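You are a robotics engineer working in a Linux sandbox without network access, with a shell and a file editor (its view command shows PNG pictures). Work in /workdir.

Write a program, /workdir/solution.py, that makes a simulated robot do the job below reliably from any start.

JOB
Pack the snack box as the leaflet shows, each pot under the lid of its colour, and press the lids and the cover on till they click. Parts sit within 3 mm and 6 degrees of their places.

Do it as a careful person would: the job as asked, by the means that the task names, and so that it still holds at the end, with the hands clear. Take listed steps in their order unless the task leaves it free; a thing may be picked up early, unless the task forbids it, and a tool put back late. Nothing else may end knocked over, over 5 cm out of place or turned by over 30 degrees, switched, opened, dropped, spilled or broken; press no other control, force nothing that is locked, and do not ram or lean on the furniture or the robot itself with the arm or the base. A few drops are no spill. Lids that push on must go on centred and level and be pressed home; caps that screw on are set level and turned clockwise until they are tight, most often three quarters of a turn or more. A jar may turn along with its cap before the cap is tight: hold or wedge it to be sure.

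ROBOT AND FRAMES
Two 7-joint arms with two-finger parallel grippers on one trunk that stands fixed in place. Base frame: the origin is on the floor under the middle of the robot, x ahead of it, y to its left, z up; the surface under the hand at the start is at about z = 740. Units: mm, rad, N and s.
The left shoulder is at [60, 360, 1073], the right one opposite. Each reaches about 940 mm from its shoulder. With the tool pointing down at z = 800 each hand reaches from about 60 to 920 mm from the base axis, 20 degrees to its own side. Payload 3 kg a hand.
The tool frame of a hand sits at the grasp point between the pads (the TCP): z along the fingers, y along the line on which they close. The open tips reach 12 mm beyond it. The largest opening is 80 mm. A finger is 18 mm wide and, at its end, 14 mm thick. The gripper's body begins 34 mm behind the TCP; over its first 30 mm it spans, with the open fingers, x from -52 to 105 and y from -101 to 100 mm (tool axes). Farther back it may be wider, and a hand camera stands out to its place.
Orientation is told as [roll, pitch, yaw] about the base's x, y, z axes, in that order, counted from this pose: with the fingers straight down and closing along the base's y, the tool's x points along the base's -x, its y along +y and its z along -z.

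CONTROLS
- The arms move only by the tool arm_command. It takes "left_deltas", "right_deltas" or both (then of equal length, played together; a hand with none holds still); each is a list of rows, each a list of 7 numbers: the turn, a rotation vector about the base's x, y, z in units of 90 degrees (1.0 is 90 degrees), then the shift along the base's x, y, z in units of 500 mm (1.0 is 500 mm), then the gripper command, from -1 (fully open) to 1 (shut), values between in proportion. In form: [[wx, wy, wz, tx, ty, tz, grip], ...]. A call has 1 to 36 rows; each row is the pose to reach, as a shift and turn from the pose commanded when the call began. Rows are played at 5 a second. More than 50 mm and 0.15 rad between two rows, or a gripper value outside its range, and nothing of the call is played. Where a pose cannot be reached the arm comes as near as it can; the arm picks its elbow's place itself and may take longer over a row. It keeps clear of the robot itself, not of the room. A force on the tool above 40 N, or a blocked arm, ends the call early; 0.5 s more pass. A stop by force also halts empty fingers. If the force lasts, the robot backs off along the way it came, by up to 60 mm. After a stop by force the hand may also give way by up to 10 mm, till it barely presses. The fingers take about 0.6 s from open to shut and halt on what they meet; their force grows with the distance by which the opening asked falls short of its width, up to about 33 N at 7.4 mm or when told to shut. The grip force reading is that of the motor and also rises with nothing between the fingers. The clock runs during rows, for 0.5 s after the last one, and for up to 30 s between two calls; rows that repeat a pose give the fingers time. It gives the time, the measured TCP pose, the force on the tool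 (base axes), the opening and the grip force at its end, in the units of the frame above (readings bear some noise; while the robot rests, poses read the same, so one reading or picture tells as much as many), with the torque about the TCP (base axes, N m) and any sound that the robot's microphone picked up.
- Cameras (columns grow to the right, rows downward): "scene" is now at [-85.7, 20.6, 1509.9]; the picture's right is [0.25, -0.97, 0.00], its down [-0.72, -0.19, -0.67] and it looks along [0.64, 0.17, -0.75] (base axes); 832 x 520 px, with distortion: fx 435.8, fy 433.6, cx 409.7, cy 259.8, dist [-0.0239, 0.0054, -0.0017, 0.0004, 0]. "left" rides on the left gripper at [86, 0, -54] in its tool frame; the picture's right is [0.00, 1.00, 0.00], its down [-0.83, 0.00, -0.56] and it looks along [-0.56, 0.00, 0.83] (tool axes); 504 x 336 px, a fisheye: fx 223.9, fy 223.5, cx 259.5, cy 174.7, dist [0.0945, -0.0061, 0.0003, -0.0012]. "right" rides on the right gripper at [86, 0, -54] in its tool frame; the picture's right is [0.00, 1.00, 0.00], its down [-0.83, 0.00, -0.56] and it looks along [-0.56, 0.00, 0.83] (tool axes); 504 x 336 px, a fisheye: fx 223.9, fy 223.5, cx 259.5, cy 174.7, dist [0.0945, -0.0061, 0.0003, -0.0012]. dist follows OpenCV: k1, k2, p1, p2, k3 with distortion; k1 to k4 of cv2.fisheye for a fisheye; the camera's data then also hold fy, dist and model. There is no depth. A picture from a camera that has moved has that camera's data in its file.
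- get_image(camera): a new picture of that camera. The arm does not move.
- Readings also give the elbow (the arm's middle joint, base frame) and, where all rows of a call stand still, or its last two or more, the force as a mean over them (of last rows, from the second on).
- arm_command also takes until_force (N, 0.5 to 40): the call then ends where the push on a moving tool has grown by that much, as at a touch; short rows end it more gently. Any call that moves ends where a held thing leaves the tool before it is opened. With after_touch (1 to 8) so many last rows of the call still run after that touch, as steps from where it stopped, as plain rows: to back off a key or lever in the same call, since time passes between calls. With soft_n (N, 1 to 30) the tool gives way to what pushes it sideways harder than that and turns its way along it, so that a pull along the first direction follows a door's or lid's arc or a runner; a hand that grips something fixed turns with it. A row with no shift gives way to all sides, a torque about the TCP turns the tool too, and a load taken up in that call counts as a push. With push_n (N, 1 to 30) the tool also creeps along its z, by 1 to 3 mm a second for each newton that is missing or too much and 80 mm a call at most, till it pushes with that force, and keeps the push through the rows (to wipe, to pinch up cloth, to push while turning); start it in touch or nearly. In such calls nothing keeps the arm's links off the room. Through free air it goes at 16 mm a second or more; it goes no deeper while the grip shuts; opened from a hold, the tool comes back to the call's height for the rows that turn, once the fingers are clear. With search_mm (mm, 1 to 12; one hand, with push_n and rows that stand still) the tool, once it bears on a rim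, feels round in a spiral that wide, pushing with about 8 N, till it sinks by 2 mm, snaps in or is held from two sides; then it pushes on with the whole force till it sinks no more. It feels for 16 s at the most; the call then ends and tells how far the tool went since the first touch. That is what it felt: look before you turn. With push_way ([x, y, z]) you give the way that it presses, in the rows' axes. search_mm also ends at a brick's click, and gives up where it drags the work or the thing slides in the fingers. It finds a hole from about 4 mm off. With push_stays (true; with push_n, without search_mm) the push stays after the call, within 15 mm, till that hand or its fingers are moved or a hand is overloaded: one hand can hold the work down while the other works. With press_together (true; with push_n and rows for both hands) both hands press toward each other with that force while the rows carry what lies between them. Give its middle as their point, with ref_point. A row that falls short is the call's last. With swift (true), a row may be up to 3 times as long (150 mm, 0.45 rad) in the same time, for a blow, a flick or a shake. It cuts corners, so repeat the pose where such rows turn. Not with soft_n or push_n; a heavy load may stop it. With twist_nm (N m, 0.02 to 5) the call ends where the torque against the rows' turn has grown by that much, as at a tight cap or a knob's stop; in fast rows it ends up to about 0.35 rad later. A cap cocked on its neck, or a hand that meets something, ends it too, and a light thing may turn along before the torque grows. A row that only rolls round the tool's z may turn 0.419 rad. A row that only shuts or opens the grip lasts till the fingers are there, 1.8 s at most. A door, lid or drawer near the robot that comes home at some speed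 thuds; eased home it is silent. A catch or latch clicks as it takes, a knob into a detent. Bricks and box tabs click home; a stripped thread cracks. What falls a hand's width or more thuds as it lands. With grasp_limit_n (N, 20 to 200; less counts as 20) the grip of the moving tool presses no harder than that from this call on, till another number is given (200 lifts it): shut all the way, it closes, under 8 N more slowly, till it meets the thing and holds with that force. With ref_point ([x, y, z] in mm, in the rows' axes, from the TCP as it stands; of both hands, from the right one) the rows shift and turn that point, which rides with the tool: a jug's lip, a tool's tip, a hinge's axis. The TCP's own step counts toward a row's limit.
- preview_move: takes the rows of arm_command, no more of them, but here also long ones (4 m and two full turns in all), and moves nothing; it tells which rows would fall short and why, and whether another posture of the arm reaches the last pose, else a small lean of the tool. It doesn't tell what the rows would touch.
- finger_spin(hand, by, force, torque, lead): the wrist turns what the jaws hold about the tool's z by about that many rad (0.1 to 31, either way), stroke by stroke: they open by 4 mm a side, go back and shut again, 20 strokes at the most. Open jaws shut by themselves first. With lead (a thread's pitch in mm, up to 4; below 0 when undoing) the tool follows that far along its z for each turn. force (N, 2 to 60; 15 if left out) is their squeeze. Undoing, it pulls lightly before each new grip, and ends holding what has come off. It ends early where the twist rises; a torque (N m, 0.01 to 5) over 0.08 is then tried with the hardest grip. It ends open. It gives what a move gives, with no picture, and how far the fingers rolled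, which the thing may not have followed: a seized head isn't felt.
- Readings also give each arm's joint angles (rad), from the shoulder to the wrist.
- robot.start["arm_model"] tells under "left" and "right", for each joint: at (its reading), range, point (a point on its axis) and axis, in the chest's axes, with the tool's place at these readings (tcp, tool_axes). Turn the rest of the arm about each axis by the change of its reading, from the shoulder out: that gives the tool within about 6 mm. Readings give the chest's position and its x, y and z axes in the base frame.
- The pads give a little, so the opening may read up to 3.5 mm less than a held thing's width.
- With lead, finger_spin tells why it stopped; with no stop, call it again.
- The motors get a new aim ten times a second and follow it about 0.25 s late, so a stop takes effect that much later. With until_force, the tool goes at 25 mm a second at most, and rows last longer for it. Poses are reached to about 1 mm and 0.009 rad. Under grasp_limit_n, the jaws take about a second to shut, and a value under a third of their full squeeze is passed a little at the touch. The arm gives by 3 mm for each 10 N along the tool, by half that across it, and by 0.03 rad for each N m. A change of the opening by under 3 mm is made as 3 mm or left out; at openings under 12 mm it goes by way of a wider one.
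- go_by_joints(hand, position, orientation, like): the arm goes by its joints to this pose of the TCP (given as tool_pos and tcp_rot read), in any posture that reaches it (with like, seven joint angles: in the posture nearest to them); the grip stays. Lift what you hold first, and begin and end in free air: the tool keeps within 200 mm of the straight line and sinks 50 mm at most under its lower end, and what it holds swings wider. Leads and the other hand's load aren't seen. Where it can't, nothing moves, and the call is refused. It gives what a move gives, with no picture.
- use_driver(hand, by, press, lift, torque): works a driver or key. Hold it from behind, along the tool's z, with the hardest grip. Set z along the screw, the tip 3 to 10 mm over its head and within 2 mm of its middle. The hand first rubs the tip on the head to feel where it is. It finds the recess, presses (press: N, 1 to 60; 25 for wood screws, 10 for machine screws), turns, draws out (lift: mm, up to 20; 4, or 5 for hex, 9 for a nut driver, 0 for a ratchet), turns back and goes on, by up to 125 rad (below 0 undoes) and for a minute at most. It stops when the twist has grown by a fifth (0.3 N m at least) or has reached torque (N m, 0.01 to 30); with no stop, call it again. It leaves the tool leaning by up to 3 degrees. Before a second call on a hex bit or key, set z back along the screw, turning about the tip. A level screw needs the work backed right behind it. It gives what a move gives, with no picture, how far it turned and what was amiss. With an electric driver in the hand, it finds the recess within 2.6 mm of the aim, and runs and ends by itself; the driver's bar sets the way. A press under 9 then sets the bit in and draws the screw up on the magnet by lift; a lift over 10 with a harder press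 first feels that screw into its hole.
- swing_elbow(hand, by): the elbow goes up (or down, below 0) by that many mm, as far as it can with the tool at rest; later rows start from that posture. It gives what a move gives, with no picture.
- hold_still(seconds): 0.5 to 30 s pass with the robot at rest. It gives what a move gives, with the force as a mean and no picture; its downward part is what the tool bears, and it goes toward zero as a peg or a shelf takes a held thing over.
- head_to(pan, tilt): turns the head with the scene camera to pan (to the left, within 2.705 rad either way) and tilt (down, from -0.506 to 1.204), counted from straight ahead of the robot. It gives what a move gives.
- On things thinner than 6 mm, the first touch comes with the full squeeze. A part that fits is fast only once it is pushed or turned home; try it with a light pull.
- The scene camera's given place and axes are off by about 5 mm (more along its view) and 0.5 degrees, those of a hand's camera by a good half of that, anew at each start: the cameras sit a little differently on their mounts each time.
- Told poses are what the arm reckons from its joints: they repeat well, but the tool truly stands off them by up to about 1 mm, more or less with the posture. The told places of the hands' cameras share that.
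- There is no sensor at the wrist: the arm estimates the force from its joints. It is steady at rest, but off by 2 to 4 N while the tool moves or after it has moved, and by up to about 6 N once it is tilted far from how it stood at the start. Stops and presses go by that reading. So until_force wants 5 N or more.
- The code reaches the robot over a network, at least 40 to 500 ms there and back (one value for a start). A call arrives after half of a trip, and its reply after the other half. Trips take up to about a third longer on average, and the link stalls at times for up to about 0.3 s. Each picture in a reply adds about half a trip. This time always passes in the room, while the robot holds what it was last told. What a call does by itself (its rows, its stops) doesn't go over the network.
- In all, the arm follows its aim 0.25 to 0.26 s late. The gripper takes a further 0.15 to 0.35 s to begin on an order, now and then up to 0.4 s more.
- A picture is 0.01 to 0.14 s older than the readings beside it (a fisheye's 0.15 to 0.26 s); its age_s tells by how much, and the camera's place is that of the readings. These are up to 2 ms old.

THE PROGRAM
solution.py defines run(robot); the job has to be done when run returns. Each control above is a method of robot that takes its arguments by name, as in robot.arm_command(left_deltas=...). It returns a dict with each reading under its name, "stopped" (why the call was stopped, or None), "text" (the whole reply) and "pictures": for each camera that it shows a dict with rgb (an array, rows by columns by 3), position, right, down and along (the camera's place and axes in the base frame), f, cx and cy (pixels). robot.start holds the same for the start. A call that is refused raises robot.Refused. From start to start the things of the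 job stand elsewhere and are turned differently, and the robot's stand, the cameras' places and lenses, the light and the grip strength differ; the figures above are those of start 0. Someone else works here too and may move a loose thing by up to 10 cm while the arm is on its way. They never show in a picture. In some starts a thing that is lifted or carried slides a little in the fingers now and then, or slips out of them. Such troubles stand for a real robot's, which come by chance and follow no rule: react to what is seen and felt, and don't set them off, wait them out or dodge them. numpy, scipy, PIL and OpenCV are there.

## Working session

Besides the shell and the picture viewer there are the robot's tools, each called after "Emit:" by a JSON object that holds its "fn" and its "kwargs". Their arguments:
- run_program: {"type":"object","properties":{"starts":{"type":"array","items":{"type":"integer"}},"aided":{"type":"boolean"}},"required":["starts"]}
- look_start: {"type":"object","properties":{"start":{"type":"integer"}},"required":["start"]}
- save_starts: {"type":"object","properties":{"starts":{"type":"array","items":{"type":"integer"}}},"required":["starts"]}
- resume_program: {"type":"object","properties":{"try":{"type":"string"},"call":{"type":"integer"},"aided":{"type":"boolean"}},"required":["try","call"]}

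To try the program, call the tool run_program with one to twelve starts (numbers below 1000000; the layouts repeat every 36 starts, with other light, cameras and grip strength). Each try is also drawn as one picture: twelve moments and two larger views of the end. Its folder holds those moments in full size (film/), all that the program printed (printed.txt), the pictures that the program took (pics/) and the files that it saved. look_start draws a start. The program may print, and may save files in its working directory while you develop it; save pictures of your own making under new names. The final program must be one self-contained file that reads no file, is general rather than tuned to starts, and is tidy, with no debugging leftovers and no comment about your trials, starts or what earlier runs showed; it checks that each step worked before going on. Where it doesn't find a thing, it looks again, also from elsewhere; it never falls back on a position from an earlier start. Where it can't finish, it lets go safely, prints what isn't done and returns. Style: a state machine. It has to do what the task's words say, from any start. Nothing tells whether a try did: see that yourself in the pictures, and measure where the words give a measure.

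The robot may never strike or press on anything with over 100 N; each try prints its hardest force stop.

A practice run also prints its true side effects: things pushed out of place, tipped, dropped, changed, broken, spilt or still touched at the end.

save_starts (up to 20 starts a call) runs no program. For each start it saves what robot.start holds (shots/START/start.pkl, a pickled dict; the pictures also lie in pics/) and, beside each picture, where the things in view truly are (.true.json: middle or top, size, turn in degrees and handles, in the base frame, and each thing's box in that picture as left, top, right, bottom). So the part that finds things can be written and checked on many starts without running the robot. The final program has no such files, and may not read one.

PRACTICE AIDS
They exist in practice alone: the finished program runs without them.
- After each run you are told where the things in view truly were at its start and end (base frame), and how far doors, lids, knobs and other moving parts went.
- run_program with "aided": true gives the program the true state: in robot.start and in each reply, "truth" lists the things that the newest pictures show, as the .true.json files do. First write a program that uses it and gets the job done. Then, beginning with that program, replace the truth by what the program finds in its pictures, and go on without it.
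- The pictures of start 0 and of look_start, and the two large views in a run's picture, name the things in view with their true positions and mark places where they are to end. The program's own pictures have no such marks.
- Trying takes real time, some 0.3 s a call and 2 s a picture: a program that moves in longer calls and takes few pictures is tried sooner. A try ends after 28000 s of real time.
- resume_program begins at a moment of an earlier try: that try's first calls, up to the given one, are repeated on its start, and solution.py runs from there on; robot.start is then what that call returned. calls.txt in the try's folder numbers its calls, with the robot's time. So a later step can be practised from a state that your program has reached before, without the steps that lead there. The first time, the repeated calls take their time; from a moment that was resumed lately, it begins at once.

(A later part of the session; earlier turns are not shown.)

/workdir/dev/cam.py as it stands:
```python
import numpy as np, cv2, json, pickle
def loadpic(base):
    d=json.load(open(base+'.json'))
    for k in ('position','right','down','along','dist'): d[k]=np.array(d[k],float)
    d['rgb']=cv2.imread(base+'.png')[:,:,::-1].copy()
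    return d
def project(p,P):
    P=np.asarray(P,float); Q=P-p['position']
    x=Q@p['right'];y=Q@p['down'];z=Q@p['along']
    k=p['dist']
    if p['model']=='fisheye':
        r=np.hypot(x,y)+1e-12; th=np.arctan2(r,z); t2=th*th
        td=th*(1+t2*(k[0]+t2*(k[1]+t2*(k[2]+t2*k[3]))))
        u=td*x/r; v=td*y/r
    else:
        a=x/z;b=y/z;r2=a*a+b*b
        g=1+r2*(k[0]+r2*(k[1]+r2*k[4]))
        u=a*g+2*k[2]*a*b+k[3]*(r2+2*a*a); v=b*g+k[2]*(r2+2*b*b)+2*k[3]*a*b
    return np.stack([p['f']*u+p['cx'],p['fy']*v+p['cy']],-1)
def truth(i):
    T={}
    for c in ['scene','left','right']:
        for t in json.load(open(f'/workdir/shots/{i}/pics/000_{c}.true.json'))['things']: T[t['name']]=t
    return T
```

View /workdir/v/a.png

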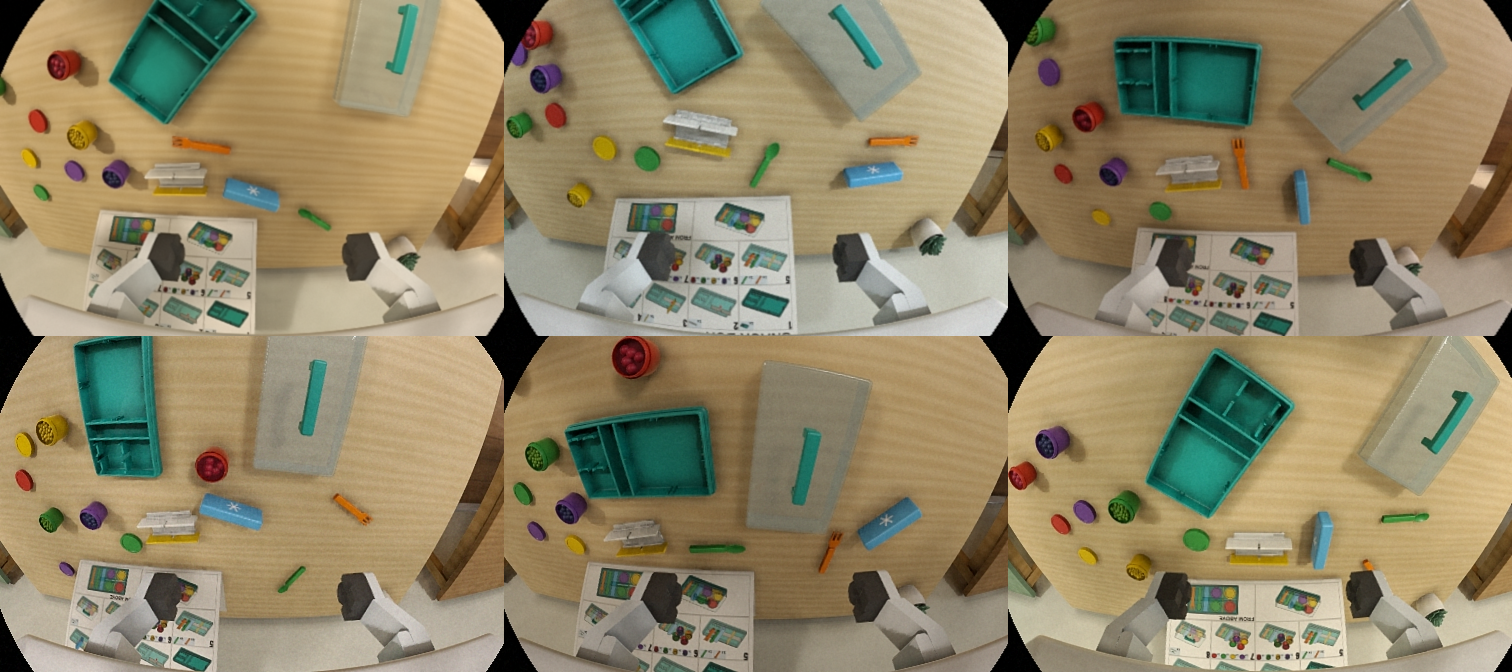

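```bash
cd /workdir && cat > dev/lib0.py <<'E'
import numpy as np, time, pickle
from scipy.spatial.transform import Rotation as Rot
R0=np.diag([-1.,1.,-1.])
def ori(yaw=0,pitch=0,roll=0):
    return Rot.from_euler('xyz',[roll,pitch,yaw]).as_matrix()
class Bot:
    def __init__(s,robot):
        s.r=robot; s.last=robot.start; s.grip={'left':-1,'right':-1}; s.n=0
    def pose(s,h):
        a=s.last[h+'_tcp_rot']
        return np.array(s.last[h+'_tool_pos'],float), Rot.from_euler('xyz',a).as_matrix()
    def move(s,h,p,R=None,grip=None,step=45,hold=0,**kw):
        p0,Ra=s.pose(h)
        if R is None: R=Ra
        if grip is not None: s.grip[h]=grip
        w=Rot.from_matrix(R@Ra.T).as_rotvec(); d=np.array(p,float)-p0
        n=int(max(1,np.ceil(np.linalg.norm(d)/step),np.ceil(np.linalg.norm(w)/0.14)))
        rows=[list(w*(k/n)/(np.pi/2))+list(d*(k/n)/500)+[s.grip[h]] for k in range(1,n+1)]
        rows+= [rows[-1]]*hold
        t0=time.time()
        s.last=s.r.arm_command(**{h+'_deltas':[[float(x) for x in r] for r in rows]},**kw)
        L=s.last
        print(h,'to',np.round(p,1),'->',L[h+'_tool_pos'],L[h+'_tcp_rot'],'F',L[h+'_contact_force'],'w',L[h+'_grip_width'],L[h+'_gripper_force'],'t',L['t'],'stop',L['stopped'],list(L.get('pictures',{})),'%.1fs'%(time.time()-t0))
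        return L
    def pic(s,h):
        t0=time.time()
        L=s.r.get_image(camera=h)
        print('pic',h,'%.1fs'%(time.time()-t0),list(L.keys()))
        return L
    def look(s,h,target,dist,yaw,tilt):
        """camera looks at target from dist, its axis tilted from the vertical by tilt toward yaw"""
        R=ori(yaw,-(tilt-0.597))
        Rt=R@R0
        along=Rt@np.array([-0.5627,0,0.8266])
        cam=np.array(target)-dist*along
        p=cam-Rt@np.array([86,0,-54.])
        return s.move(h,p,R)
E
cat dev/lib0.py > solution.py; cat >> solution.py <<'E'
def run(robot):
    b=Bot(robot)
    T={t['name']:t for t in robot.start['truth']} if isinstance(robot.start['truth'],list) else None
    print(type(robot.start['truth']), [m for m in dir(robot) if not m.startswith('_')])
    C=lambda n:np.array(T[n]['centre'])
    b.move('right',[450,-400,1050])
    L=b.move('left',[600,150,1000])
    print(L['text'])
    b.look('left',[900,60,860],300,0,1.1); b.pic('left')
    b.look('left',[900,60,860],230,0,1.1); b.pic('left')
    b.move('left',[600,100,1000],ori())
    yaw=np.radians(T['teal snack box']['yaw']+90)
    b.look('left',C('teal snack box'),220,yaw,0); b.pic('left')
    b.look('left',C('teal snack box'),180,yaw,0.6); b.pic('left')
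E

```

```text
(no output)
```

Emit:
{"fn": "run_program", "kwargs": {"starts": [6], "aided": true}}

```text
start 6: the program ran to its end; ended at 13 s after 11 calls; force stops 0; side effects: none; picture: runs/004_start6/film.png
truly, at the start (base frame, mm): teal snack box middle [488.0, 22.0, 757.0], turned -98.0 degrees; white divider middle [654.0, 3.0, 759.0], turned -85.0 degrees; yellow divider middle [697.0, 7.0, 759.0], turned -85.0 degrees; ice pack middle [727.0, 232.0, 763.0], turned 100.0 degrees; green toddler spoon middle [667.0, 330.0, 746.0], turned -23.0 degrees; orange toddler fork middle [657.0, 109.0, 746.0], turned 95.0 degrees; red snack pot middle [535.0, -181.0, 762.0], turned -155.0 degrees; green snack pot middle [356.0, -253.0, 762.0], turned 1.0 degrees; yellow snack pot middle [571.0, -322.0, 762.0], turned -166.0 degrees; purple snack pot middle [661.0, -168.0, 762.0], turned -31.0 degrees; red pot lid middle [680.0, -355.0, 745.0], turned 103.0 degrees; green pot lid middle [789.0, -100.0, 745.0], turned 147.0 degrees; yellow pot lid middle [824.0, -298.0, 745.0], turned -40.0 degrees; purple pot lid middle [437.0, -273.0, 745.0], turned -94.0 degrees; snack box cover middle [480.0, 326.0, 776.0], turned -43.0 degrees; small drainer middle [676.0, 5.0, 746.0], turned -85.0 degrees
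truly, at the end (base frame, mm): teal snack box middle [488.0, 22.0, 757.0], turned -98.0 degrees; white divider middle [654.0, 3.0, 759.0], turned -85.0 degrees; yellow divider middle [697.0, 7.0, 759.0], turned -85.0 degrees; ice pack middle [727.0, 232.0, 763.0], turned 100.0 degrees; green toddler spoon middle [667.0, 330.0, 746.0], turned -23.0 degrees; orange toddler fork middle [657.0, 109.0, 746.0], turned 95.0 degrees; red snack pot middle [535.0, -181.0, 762.0], turned -155.0 degrees; green snack pot middle [356.0, -253.0, 762.0], turned 1.0 degrees; yellow snack pot middle [571.0, -322.0, 762.0], turned -166.0 degrees; purple snack pot middle [661.0, -168.0, 762.0], turned -31.0 degrees; red pot lid middle [680.0, -355.0, 745.0], turned 103.0 degrees; green pot lid middle [789.0, -100.0, 745.0], turned 147.0 degrees; yellow pot lid middle [824.0, -298.0, 745.0], turned -40.0 degrees; purple pot lid middle [437.0, -273.0, 745.0], turned -94.0 degrees; snack box cover middle [480.0, 326.0, 776.0], turned -43.0 degrees; small drainer middle [676.0, 5.0, 746.0], turned -85.0 degrees
<class 'list'> ['Refused', 'start']
right to [ 450 -400 1050] -> [449.3, -400.0, 1049.8] [0.002, -0.002, 0.002] F [0.6, 0.8, -0.1] w 80.0 0.1 t 1.4 stop None [] 1.0s
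left to [ 600  150 1000] -> [599.9, 150.2, 1000.0] [0.0, 0.002, 0.0] F [0.1, -2.4, 1.1] w 80.0 0.0 t 2.7 stop None [] 0.9s
t: 2.7
left_tool_pos: [599.9, 150.2, 1000.0]
left_tcp_rot: [0.0, 0.002, 0.0]
left_contact_force: [0.1, -2.4, 1.1]
left_ft_torque: [0.05, 0.0, 0.09]
left_grip_width: 80.0
left_gripper_force: 0.0
left_joint angles: [0.298, 0.171, 0.073, 2.042, -0.016, 0.932, 0.38]
left_elbow: [187.1, 313.9, 1369.9]
right_tool_pos: [449.6, -399.7, 1050.1]
right_tcp_rot: [0.0, 0.0, 0.0]
right_contact_force: [-0.3, 0.3, 0.6]
right_ft_torque: [0.03, 0.08, 0.0]
right_grip_width: 80.0
right_gripper_force: 0.0
right_joint angles: [-0.028, -0.456, -0.07, 2.59, -0.037, 1.005, -0.072]
right_elbow: [-5.0, -363.9, 1393.0]
left joints allow a turn about the tool's z of: [4.014, -1.745]
chest position: [-0.4, -0.0, 1072.8]
chest axes: [[1.0, 0.0, 0.0003], [0.0, 1.0, 0.0], [-0.0003, 0.0, 1.0]]
head pan, tilt: [0.096, 0.871]
left to [733.9  60.  990. ] -> [734.4, 60.9, 990.4] [-0.003, -0.503, 0.0] F [1.5, -1.6, -0.7] w 80.0 0.1 t 5.0 stop None [] 1.4s
pic left 1.0s ['stopped', 'text', 'taken', 'truth', 'pictures']
left to [796.3  60.  958.3] -> [795.9, 58.9, 958.2] [0.002, -0.506, 0.0] F [-0.6, -0.3, -1.8] w 80.0 0.0 t 7.1 stop None [] 1.5s
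pic left 0.6s ['stopped', 'text', 'taken', 'truth', 'pictures']
left to [ 600  100 1000] -> [600.0, 100.0, 1000.0] [-0.004, -0.007, -0.002] F [-0.2, -1.9, -1.1] w 80.0 0.1 t 9.1 stop None [] 1.1s
left to [528.2  16.3 884. ] -> [528.4, 15.8, 884.8] [0.009, 0.608, -0.14] F [0.7, -3.4, 0.5] w 80.0 0.2 t 10.7 stop None [] 1.0s
pic left 1.0s ['stopped', 'text', 'taken', 'truth', 'pictures']
left to [472.6  24.2 851.7] -> [472.6, 24.9, 851.3] [-0.007, -0.005, -0.138] F [0.2, -1.8, -0.6] w 80.0 0.0 t 12.8 stop None [] 1.2s
pic left 0.7s ['stopped', 'text', 'taken', 'truth', 'pictures']
```

```bash
cd /workdir && ls -R runs/004_start6 | head -40; cat runs/004_start6/calls.txt; cat > dev/tile.py <<'E'
import sys, cv2, numpy as np
# tile.py out scale cols files...
out=sys.argv[1]; s=float(sys.argv[2]); cols=int(sys.argv[3]); fs=sys.argv[4:]
ims=[]
for f in fs:
    im=cv2.imread(f); im=cv2.resize(im,None,fx=s,fy=s,interpolation=cv2.INTER_CUBIC if s>1 else cv2.INTER_AREA)
    cv2.putText(im,f.split('/')[-1][:-4],(4,16),0,0.5,(0,0,255),1); ims.append(im)
H=max(i.shape[0] for i in ims);W=max(i.shape[1] for i in ims)
ims=[cv2.copyMakeBorder(i,0,H-i.shape[0],0,W-i.shape[1],0) for i in ims]
while len(ims)%cols: ims.append(np.zeros_like(ims[0]))
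cv2.imwrite(out,np.vstack([np.hstack(ims[k:k+cols]) for k in range(0,len(ims),cols)]))
E
python3 dev/tile.py v/a.png 1.8 2 $(ls runs/004_start6/pics/*left.png | tail -4)
```

```text
runs/004_start6:
calls.txt
film
film.png
pics
printed.txt
solution.py

runs/004_start6/film:
00_0s.png
01_0s.png
02_5s.png
03_5s.png
04_5s.png
05_5s.png
06_11s.png
07_11s.png
08_11s.png
09_11s.png
10_13s.png
11_13s.png

runs/004_start6/pics:
000_left.json
000_left.png
000_right.json
000_right.png
000_scene.json
000_scene.png
004_left.json
004_left.png
007_left.json
007_left.png
011_left.json
011_left.png
013_left.json
013_left.png
1 1.4 s arm_command
2 2.7 s arm_command
3 5.0 s arm_command
4 5.1 s get_image
5 7.1 s arm_command
6 7.3 s get_image
7 9.1 s arm_command
8 10.7 s arm_command
9 10.9 s get_image
10 12.8 s arm_command
11 13.0 s get_image
```

View /workdir/v/a.png

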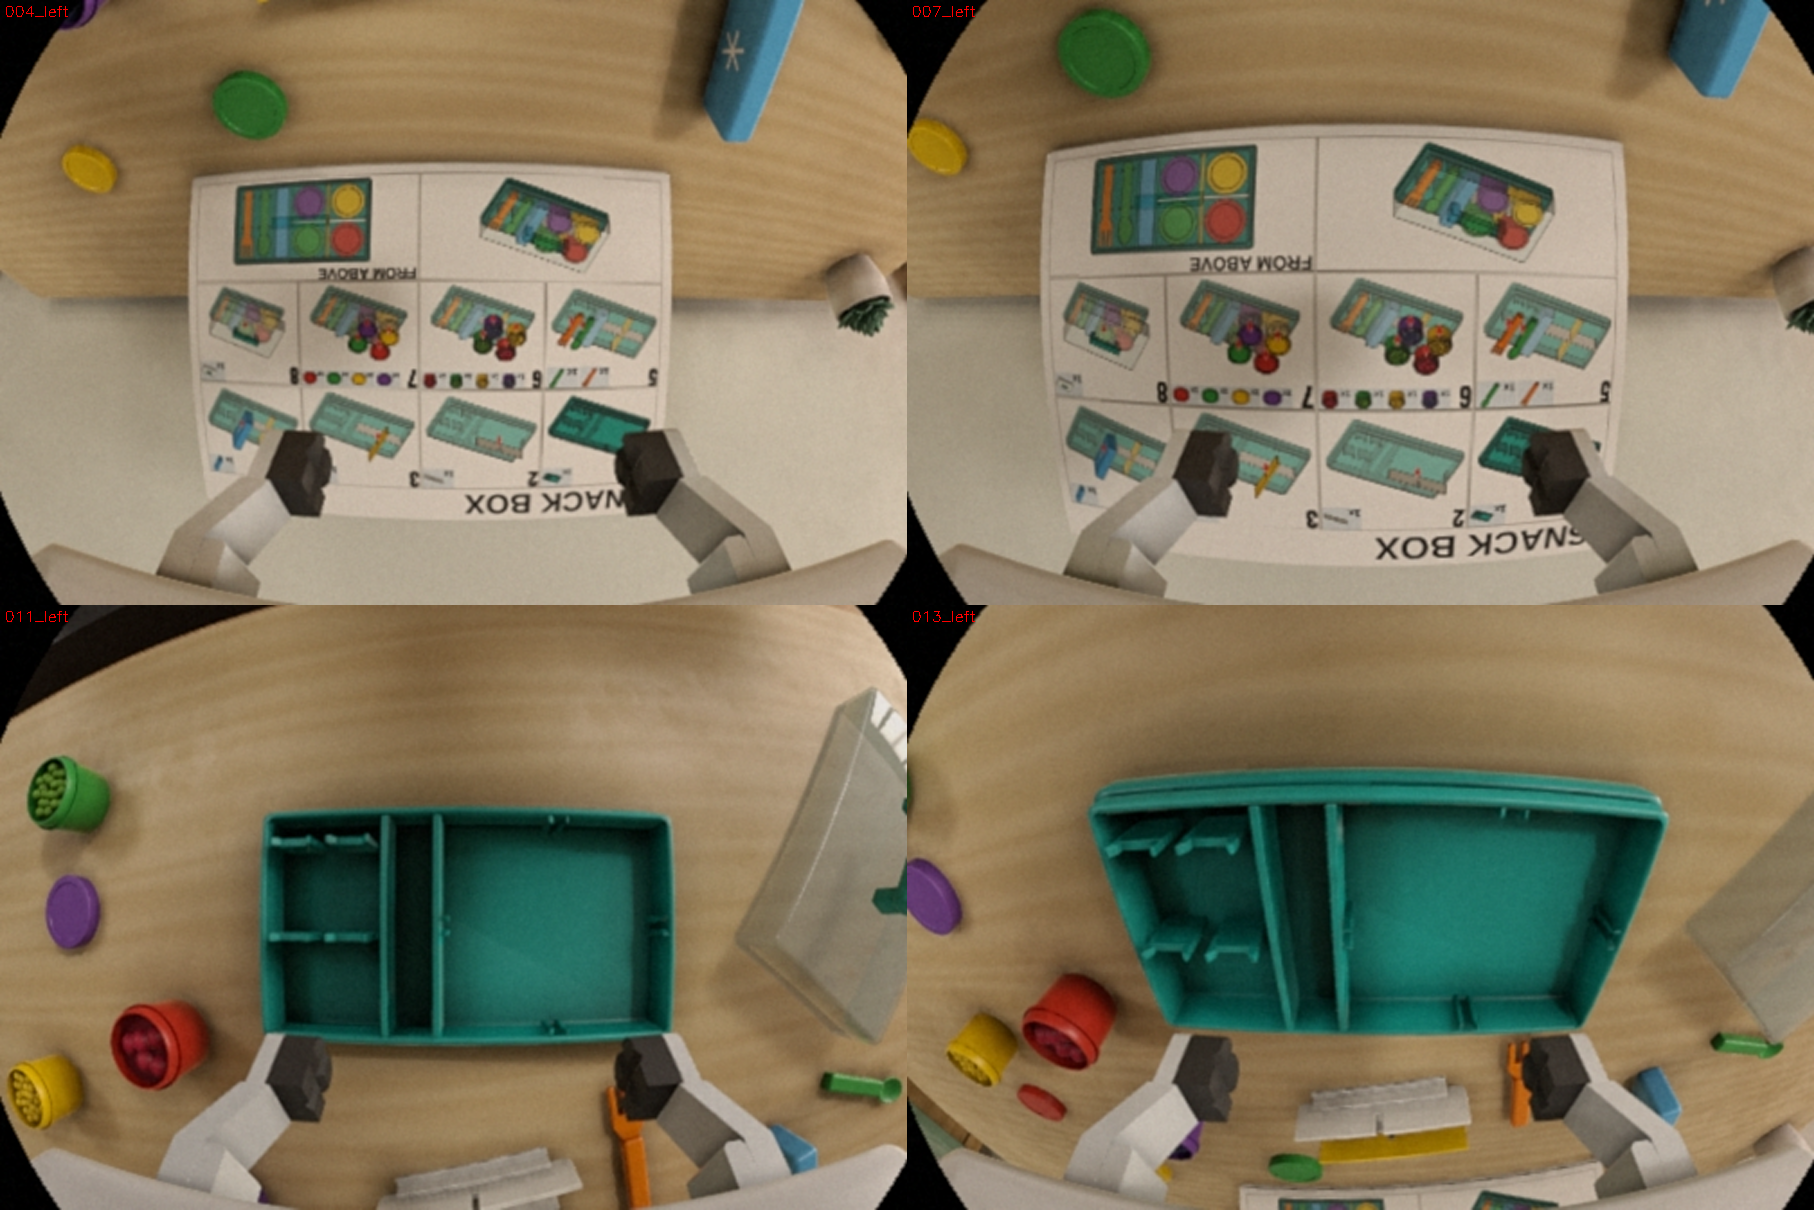

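```bash
cd /workdir && cat >> dev/cam.py <<'E'
def rays(p,uv):
    uv=np.asarray(uv,float); a=(uv[...,0]-p['cx'])/p['f']; b=(uv[...,1]-p['cy'])/p['fy']; k=p['dist']
    if p['model']=='fisheye':
        td=np.hypot(a,b)+1e-12; th=td.copy()
        for _ in range(12):
            t2=th*th; th=td/(1+t2*(k[0]+t2*(k[1]+t2*(k[2]+t2*k[3]))))
        s=np.sin(th)/td; x,y,z=a*s,b*s,np.cos(th)
    else:
        x,y=a.copy(),b.copy()
        for _ in range(8):
            r2=x*x+y*y; g=1+r2*(k[0]+r2*(k[1]+r2*k[4]))
            x,y=(a-2*k[2]*x*y-k[3]*(r2+2*x*x))/g,(b-k[2]*(r2+2*y*y)-2*k[3]*x*y)/g
        z=np.ones_like(x)
    D=x[...,None]*p['right']+y[...,None]*p['down']+z[...,None]*p['along']
    return D/np.linalg.norm(D,axis=-1,keepdims=True)
def onplane(p,uv,z):
    D=rays(p,uv); t=(z-p['position'][2])/D[...,2]
    return p['position']+t[...,None]*D
def tri(obs):
    A=np.zeros((3,3));b=np.zeros(3)
    for p,uv in obs:
        d=rays(p,uv);M=np.eye(3)-np.outer(d,d);A+=M;b+=M@p['position']
    return np.linalg.solve(A,b)
def ortho(p,o,ex,ey,xr,yr,s):
    """picture of the plane o+x*ex+y*ey; rows run from yr[1] down to yr[0]"""
    xs=np.arange(xr[0],xr[1],1/s); ys=np.arange(yr[1],yr[0],-1/s)
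    P=np.array(o,float)+xs[None,:,None]*np.array(ex,float)+ys[:,None,None]*np.array(ey,float)
    uv=project(p,P).astype(np.float32)
    return cv2.remap(p['rgb'],uv[...,0],uv[...,1],cv2.INTER_CUBIC)
def grid(im,xr,yr,s,step=10):
    im=np.ascontiguousarray(im); ov=im.copy()
    for x in range(int(np.ceil(xr[0]/step))*step,int(xr[1])+1,step):
        u=int(round((x-xr[0])*s)); cv2.line(ov,(u,0),(u,im.shape[0]),(255,255,255),1)
    for y in range(int(np.ceil(yr[0]/step))*step,int(yr[1])+1,step):
        v=int(round((yr[1]-y)*s)); cv2.line(ov,(0,v),(im.shape[1],v),(255,255,255),1)
    im=cv2.addWeighted(im,0.75,ov,0.25,0)
    for x in range(int(np.ceil(xr[0]/step))*step,int(xr[1])+1,step):
        cv2.putText(im,str(x),(int((x-xr[0])*s)+1,12),0,0.35,(255,0,0),1)
    for y in range(int(np.ceil(yr[0]/step))*step,int(yr[1])+1,step):
        cv2.putText(im,str(y),(1,int((yr[1]-y)*s)-1),0,0.35,(255,0,0),1)
    return im
def save(f,im): cv2.imwrite('/workdir/v/'+f,np.ascontiguousarray(im[:,:,::-1]))
E
cat > dev/t.py <<'E'
import sys; sys.path.insert(0,'dev')
from cam import *
a=loadpic('runs/004_start6/pics/004_left'); b=loadpic('runs/004_start6/pics/007_left')
for ua,ub in [((193,177),(1047-907,154)),((670,174),(1622-907,143))]:
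    print(onplane(a,np.array(ua)/1.8,741),onplane(b,np.array(ub)/1.8,741))
s=loadpic('shots/6/pics/000_scene')
print(tri([(a,np.array([210,510])/1.8),(s,[521,68])]))
print(tri([(a,np.array([420,280])/1.8),(b,np.array([1318-907,276])/1.8),(s,[438,147])]))
E
python3 dev/t.py
```

```text
[ 857.52165448 -191.71616764  741.        ] [ 859.14430817 -194.65721909  741.        ]
[862.64938783 237.64570465 741.        ] [861.70117907 237.41987765 741.        ]
[ 993.02178454 -175.54778455 1017.60298925]
[900.75353973  23.58883471 831.20190264]
```

```bash
cd /workdir && cat dev/lib0.py > solution.py; cat >> solution.py <<'E'
def run(robot):
    b=Bot(robot)
    T={t['name']:t for t in robot.start['truth']}
    C=lambda n:np.array(T[n]['centre'])
    b.move('right',[450,-450,1050])
    b.move('left',[650,50,1000])
    for y,z in [(-85,800),(130,800),(-85,885),(25,885),(130,885),(-85,950),(25,950),(130,950)]:
        b.look('left',[860+(z-740)*0.46,y,z],150,0,1.13); b.pic('left')
    b.move('left',[600,100,1000],ori())
    yaw=np.radians(T['teal snack box']['yaw'])
    ex=np.array([np.cos(yaw),np.sin(yaw),0]); ey=np.array([-np.sin(yaw),np.cos(yaw),0])
    c=C('teal snack box'); c[2]=775
    for dy in [np.pi/2,0,-np.pi/2,np.pi]:
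        b.move('left',[c[0],c[1],950],ori(yaw+dy)) if dy!=np.pi else (b.move('left',[c[0],c[1],950],ori(yaw)),b.move('left',[c[0],c[1],950],ori(yaw+np.pi/2)),b.move('left',[c[0],c[1],950],ori(yaw+dy)))
        for x in [-50,75]:
            b.look('left',c+x*ex,135,yaw+dy,0.6); b.pic('left')
            b.look('left',c+x*ex,145,yaw+dy,0.1); b.pic('left')
    b.move('left',[600,100,950],ori())
    c=C('small drainer')+[0,0,12]
    b.look('left',c,150,0.08,0.6); b.pic('left')
    b.look('left',c,160,0.08,0.0); b.pic('left')
    b.move('left',[600,100,950],ori())
    b.look('left',c+[-22,0,0],190,0.08,1.0); b.pic('left')
    b.move('left',[600,100,950],ori(-1.5))
    b.look('left',c,150,-1.5,0.7); b.pic('left')
    b.move('left',[600,0,950],ori(-2.4))
    b.look('left',c,150,-2.6,0.7); b.pic('left')
    b.move('left',[600,100,950],ori(-1.5))
    b.move('left',[600,100,950],ori())
    for n,ys in [('orange toddler fork',[0.09,-1.48]),('green toddler spoon',[-0.4,-1.97]),('ice pack',[0.17,-1.4]),('snack box cover',[-0.75,0.82])]:
        c=C(n)
        for y in ys:
            d=230 if 'cover' in n else 150
            b.move('left',[c[0],c[1],930],ori(y))
            b.look('left',c,d,y,0.15); b.pic('left')
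            b.look('left',c,d,y,0.7); b.pic('left')
            b.move('left',[c[0],c[1],930],ori(y))
    b.move('left',[500,400,1000],ori())
    for n in ['red snack pot','purple pot lid']:
        c=C(n)
        b.move('right',[c[0],c[1],930],ori())
        b.look('right',c,150,0,0.1); b.pic('right')
        b.look('right',c,140,0,0.7); b.pic('right')
        b.move('right',[c[0],c[1],930],ori())
E

```

```text
(no output)
```

Emit:
{"fn": "run_program", "kwargs": {"starts": [6], "aided": true}}

```text
start 6: the program ran to its end; ended at 171 s after 134 calls; force stops 0; side effects: none; picture: runs/005_start6/film.png
truly, at the start (base frame, mm): teal snack box middle [488.0, 22.0, 757.0], turned -98.0 degrees; white divider middle [654.0, 3.0, 759.0], turned -85.0 degrees; yellow divider middle [697.0, 7.0, 759.0], turned -85.0 degrees; ice pack middle [727.0, 232.0, 763.0], turned 100.0 degrees; green toddler spoon middle [667.0, 330.0, 746.0], turned -23.0 degrees; orange toddler fork middle [657.0, 109.0, 746.0], turned 95.0 degrees; red snack pot middle [535.0, -181.0, 762.0], turned -155.0 degrees; green snack pot middle [356.0, -253.0, 762.0], turned 1.0 degrees; yellow snack pot middle [571.0, -322.0, 762.0], turned -166.0 degrees; purple snack pot middle [661.0, -168.0, 762.0], turned -31.0 degrees; red pot lid middle [680.0, -355.0, 745.0], turned 103.0 degrees; green pot lid middle [789.0, -100.0, 745.0], turned 147.0 degrees; yellow pot lid middle [824.0, -298.0, 745.0], turned -40.0 degrees; purple pot lid middle [437.0, -273.0, 745.0], turned -94.0 degrees; snack box cover middle [480.0, 326.0, 776.0], turned -43.0 degrees; small drainer middle [676.0, 5.0, 746.0], turned -85.0 degrees
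truly, at the end (base frame, mm): teal snack box middle [488.0, 22.0, 757.0], turned -98.0 degrees; white divider middle [654.0, 3.0, 759.0], turned -85.0 degrees; yellow divider middle [697.0, 7.0, 759.0], turned -85.0 degrees; ice pack middle [727.0, 232.0, 763.0], turned 100.0 degrees; green toddler spoon middle [667.0, 330.0, 746.0], turned -23.0 degrees; orange toddler fork middle [657.0, 109.0, 746.0], turned 95.0 degrees; red snack pot middle [535.0, -181.0, 762.0], turned -155.0 degrees; green snack pot middle [356.0, -253.0, 762.0], turned 1.0 degrees; yellow snack pot middle [571.0, -322.0, 762.0], turned -166.0 degrees; purple snack pot middle [661.0, -168.0, 762.0], turned -31.0 degrees; red pot lid middle [680.0, -355.0, 745.0], turned 103.0 degrees; green pot lid middle [789.0, -100.0, 745.0], turned 147.0 degrees; yellow pot lid middle [824.0, -298.0, 745.0], turned -40.0 degrees; purple pot lid middle [437.0, -273.0, 745.0], turned -94.0 degrees; snack box cover middle [480.0, 326.0, 776.0], turned -43.0 degrees; small drainer middle [676.0, 5.0, 746.0], turned -85.0 degrees
ped', 'text', 'taken', 'truth', 'pictures']
left to [438.2 365.  906.9] -> [438.2, 365.2, 907.1] [0.0, -0.109, -0.756] F [0.3, -1.7, -1.0] w 80.0 0.0 t 145.7 stop None [] 0.9s
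pic left 0.6s ['stopped', 'text', 'taken', 'truth', 'pictures']
left to [480. 326. 930.] -> [480.3, 326.3, 930.4] [0.002, 0.011, -0.745] F [0.0, -2.7, -0.4] w 80.0 0.1 t 147.2 stop None [] 0.8s
left to [480. 326. 930.] -> [480.3, 325.7, 930.0] [-0.004, -0.005, 0.818] F [-0.4, -3.5, -0.7] w 80.0 0.0 t 150.3 stop None [] 2.0s
left to [493.4 340.4 917.5] -> [493.0, 340.4, 917.4] [0.002, 0.447, 0.821] F [-2.5, -3.8, -0.2] w 80.0 0.0 t 151.8 stop None [] 1.2s
pic left 0.6s ['stopped', 'text', 'taken', 'truth', 'pictures']
left to [441.  284.2 906.9] -> [441.7, 284.5, 906.9] [0.001, -0.101, 0.82] F [-0.2, -2.4, -1.3] w 80.0 0.0 t 154.3 stop None [] 1.3s
pic left 0.6s ['stopped', 'text', 'taken', 'truth', 'pictures']
left to [480. 326. 930.] -> [480.1, 325.6, 930.0] [-0.003, -0.002, 0.817] F [-1.3, -1.9, -0.8] w 80.0 0.1 t 155.7 stop None [] 0.7s
left to [ 500  400 1000] -> [499.8, 400.0, 1000.0] [0.0, 0.0, 0.002] F [0.6, -3.7, -0.7] w 80.0 0.1 t 157.6 stop None [] 1.1s
right to [ 535. -181.  930.] -> [534.2, -181.2, 930.2] [-0.003, 0.002, 0.0] F [-0.4, -0.4, -0.6] w 80.0 0.0 t 159.7 stop None [] 1.2s
right to [ 569.8 -181.   822.8] -> [569.9, -180.8, 822.0] [0.005, 0.499, 0.002] F [0.4, -0.3, -0.8] w 80.0 0.0 t 161.3 stop None [] 1.3s
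pic right 0.6s ['stopped', 'text', 'taken', 'truth', 'pictures']
right to [ 535.8 -181.   824.1] -> [536.6, -181.1, 825.3] [-0.002, -0.114, -0.005] F [0.9, 0.9, -0.3] w 80.0 0.0 t 163.2 stop None [] 1.2s
pic right 0.6s ['stopped', 'text', 'taken', 'truth', 'pictures']
right to [ 535. -181.  930.] -> [534.4, -181.2, 929.7] [0.005, 0.002, 0.003] F [-0.5, 1.6, -0.8] w 80.0 0.1 t 164.8 stop None [] 1.0s
right to [ 437. -273.  930.] -> [437.5, -272.9, 929.9] [0.0, 0.004, -0.001] F [1.8, 2.0, 0.2] w 80.0 0.1 t 166.1 stop None [] 0.9s
right to [ 471.8 -273.   805.8] -> [471.6, -272.8, 805.7] [-0.004, 0.499, 0.0] F [-1.4, -0.3, -0.2] w 80.0 0.0 t 167.6 stop None [] 0.9s
pic right 0.5s ['stopped', 'text', 'taken', 'truth', 'pictures']
right to [ 437.8 -273.   807.1] -> [437.6, -273.5, 806.8] [0.003, -0.103, 0.005] F [-0.6, 0.3, -1.2] w 80.0 0.0 t 169.7 stop None [] 1.1s
pic right 0.8s ['stopped', 'text', 'taken', 'truth', 'pictures']
right to [ 437. -273.  930.] -> [436.9, -273.3, 930.0] [-0.006, -0.002, -0.003] F [0.7, 0.3, -1.6] w 80.0 0.2 t 171.2 stop None [] 0.8s
```

```bash
cd /workdir && ls runs/005_start6/pics/*.png | tr '\n' ' ' | sed 's#runs/005_start6/pics/##g'; cat > dev/t.py <<'E'
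import sys,glob; sys.path.insert(0,'dev')
from cam import *
fs=sorted(glob.glob('runs/005_start6/pics/*left.png'))[1:9]
o=np.array([860,22,740.]); ey=np.array([0.46,0,1.]); ey/=np.linalg.norm(ey); ex=np.array([0,-1.,0])
acc=0;W=0
cen=[(-85,800),(130,800),(-85,885),(25,885),(130,885),(-85,950),(25,950),(130,950)]
ims=[]
for f,(y,z) in zip(fs,cen):
    p=loadpic(f[:-4])
    cx=22-y; cy=(z-740)/ey[2]
    ims.append(ortho(p,o,ex,ey,(cx-110,cx+110),(cy-70,cy+50),4))
save('a.png',np.vstack([np.hstack([ims[1],ims[0]]),np.hstack([ims[4],ims[2]]),np.hstack([ims[7],ims[5]])]))
E
python3 dev/t.py
```

```text
000_left.png 000_right.png 000_scene.png 005_left.png 007_left.png 009_left.png 012_left.png 014_left.png 016_left.png 018_left.png 021_left.png 026_left.png 028_left.png 030_left.png 033_left.png 036_left.png 039_left.png 041_left.png 043_left.png 047_left.png 049_left.png 052_left.png 054_left.png 061_left.png 063_left.png 065_left.png 068_left.png 072_left.png 074_left.png 078_left.png 082_left.png 085_left.png 092_left.png 094_left.png 099_left.png 101_left.png 106_left.png 108_left.png 113_left.png 115_left.png 120_left.png 122_left.png 127_left.png 129_left.png 134_left.png 136_left.png 141_left.png 143_left.png 149_right.png 151_right.png 155_right.png 158_right.png 
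```

View /workdir/v/a.png

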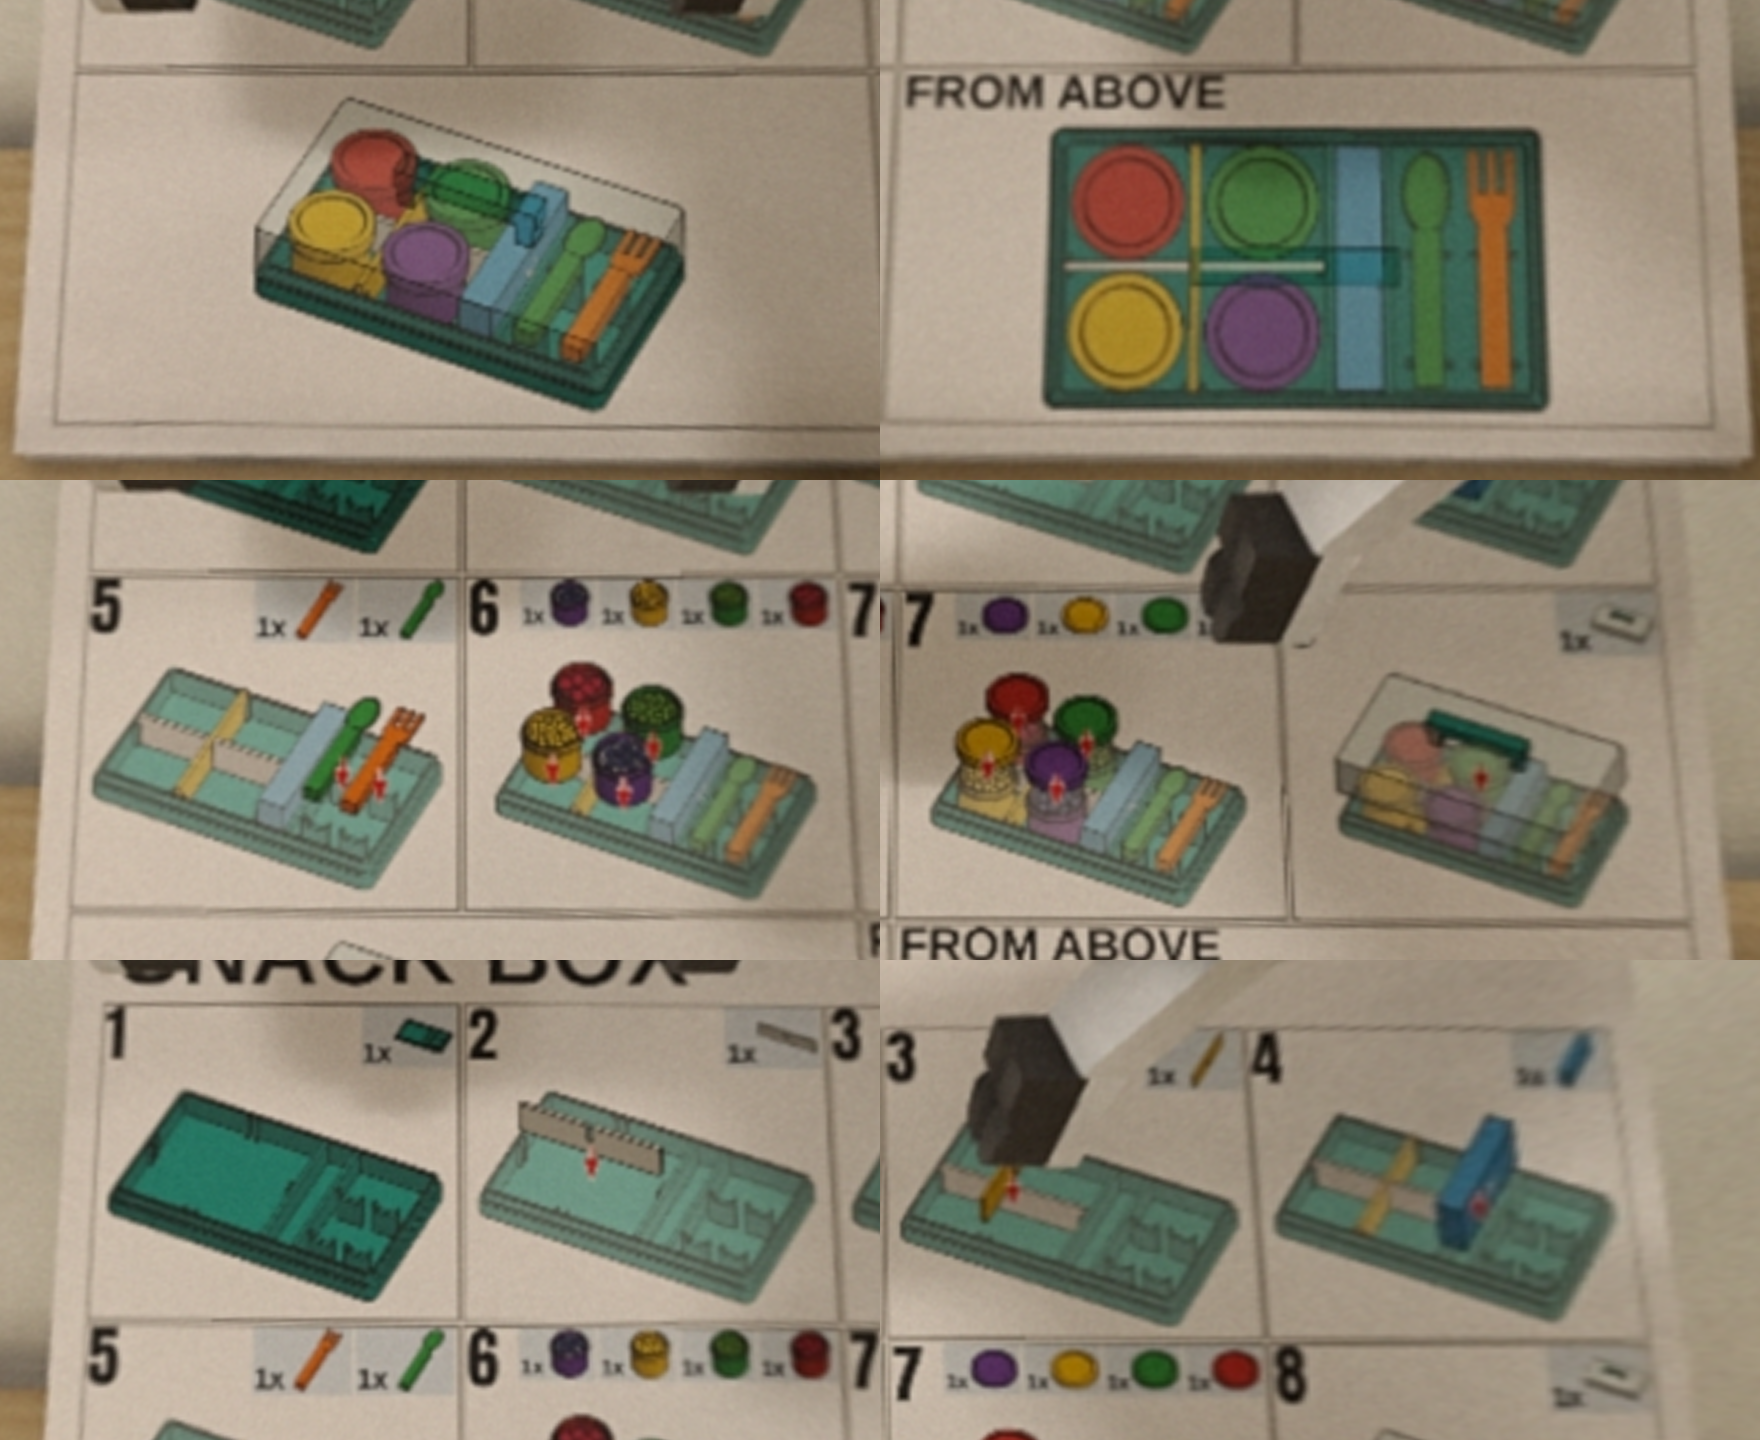

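```bash
cd /workdir/runs/005_start6/pics && python3 ../../../dev/tile.py /workdir/v/a.png 1.8 2 026_left.png 030_left.png 033_left.png 041_left.png 052_left.png 065_left.png;  python3 ../../../dev/tile.py /workdir/v/b.png 1.8 2 072_left.png 074_left.png 078_left.png 082_left.png 085_left.png 092_left.png
```

```text
(no output)
```

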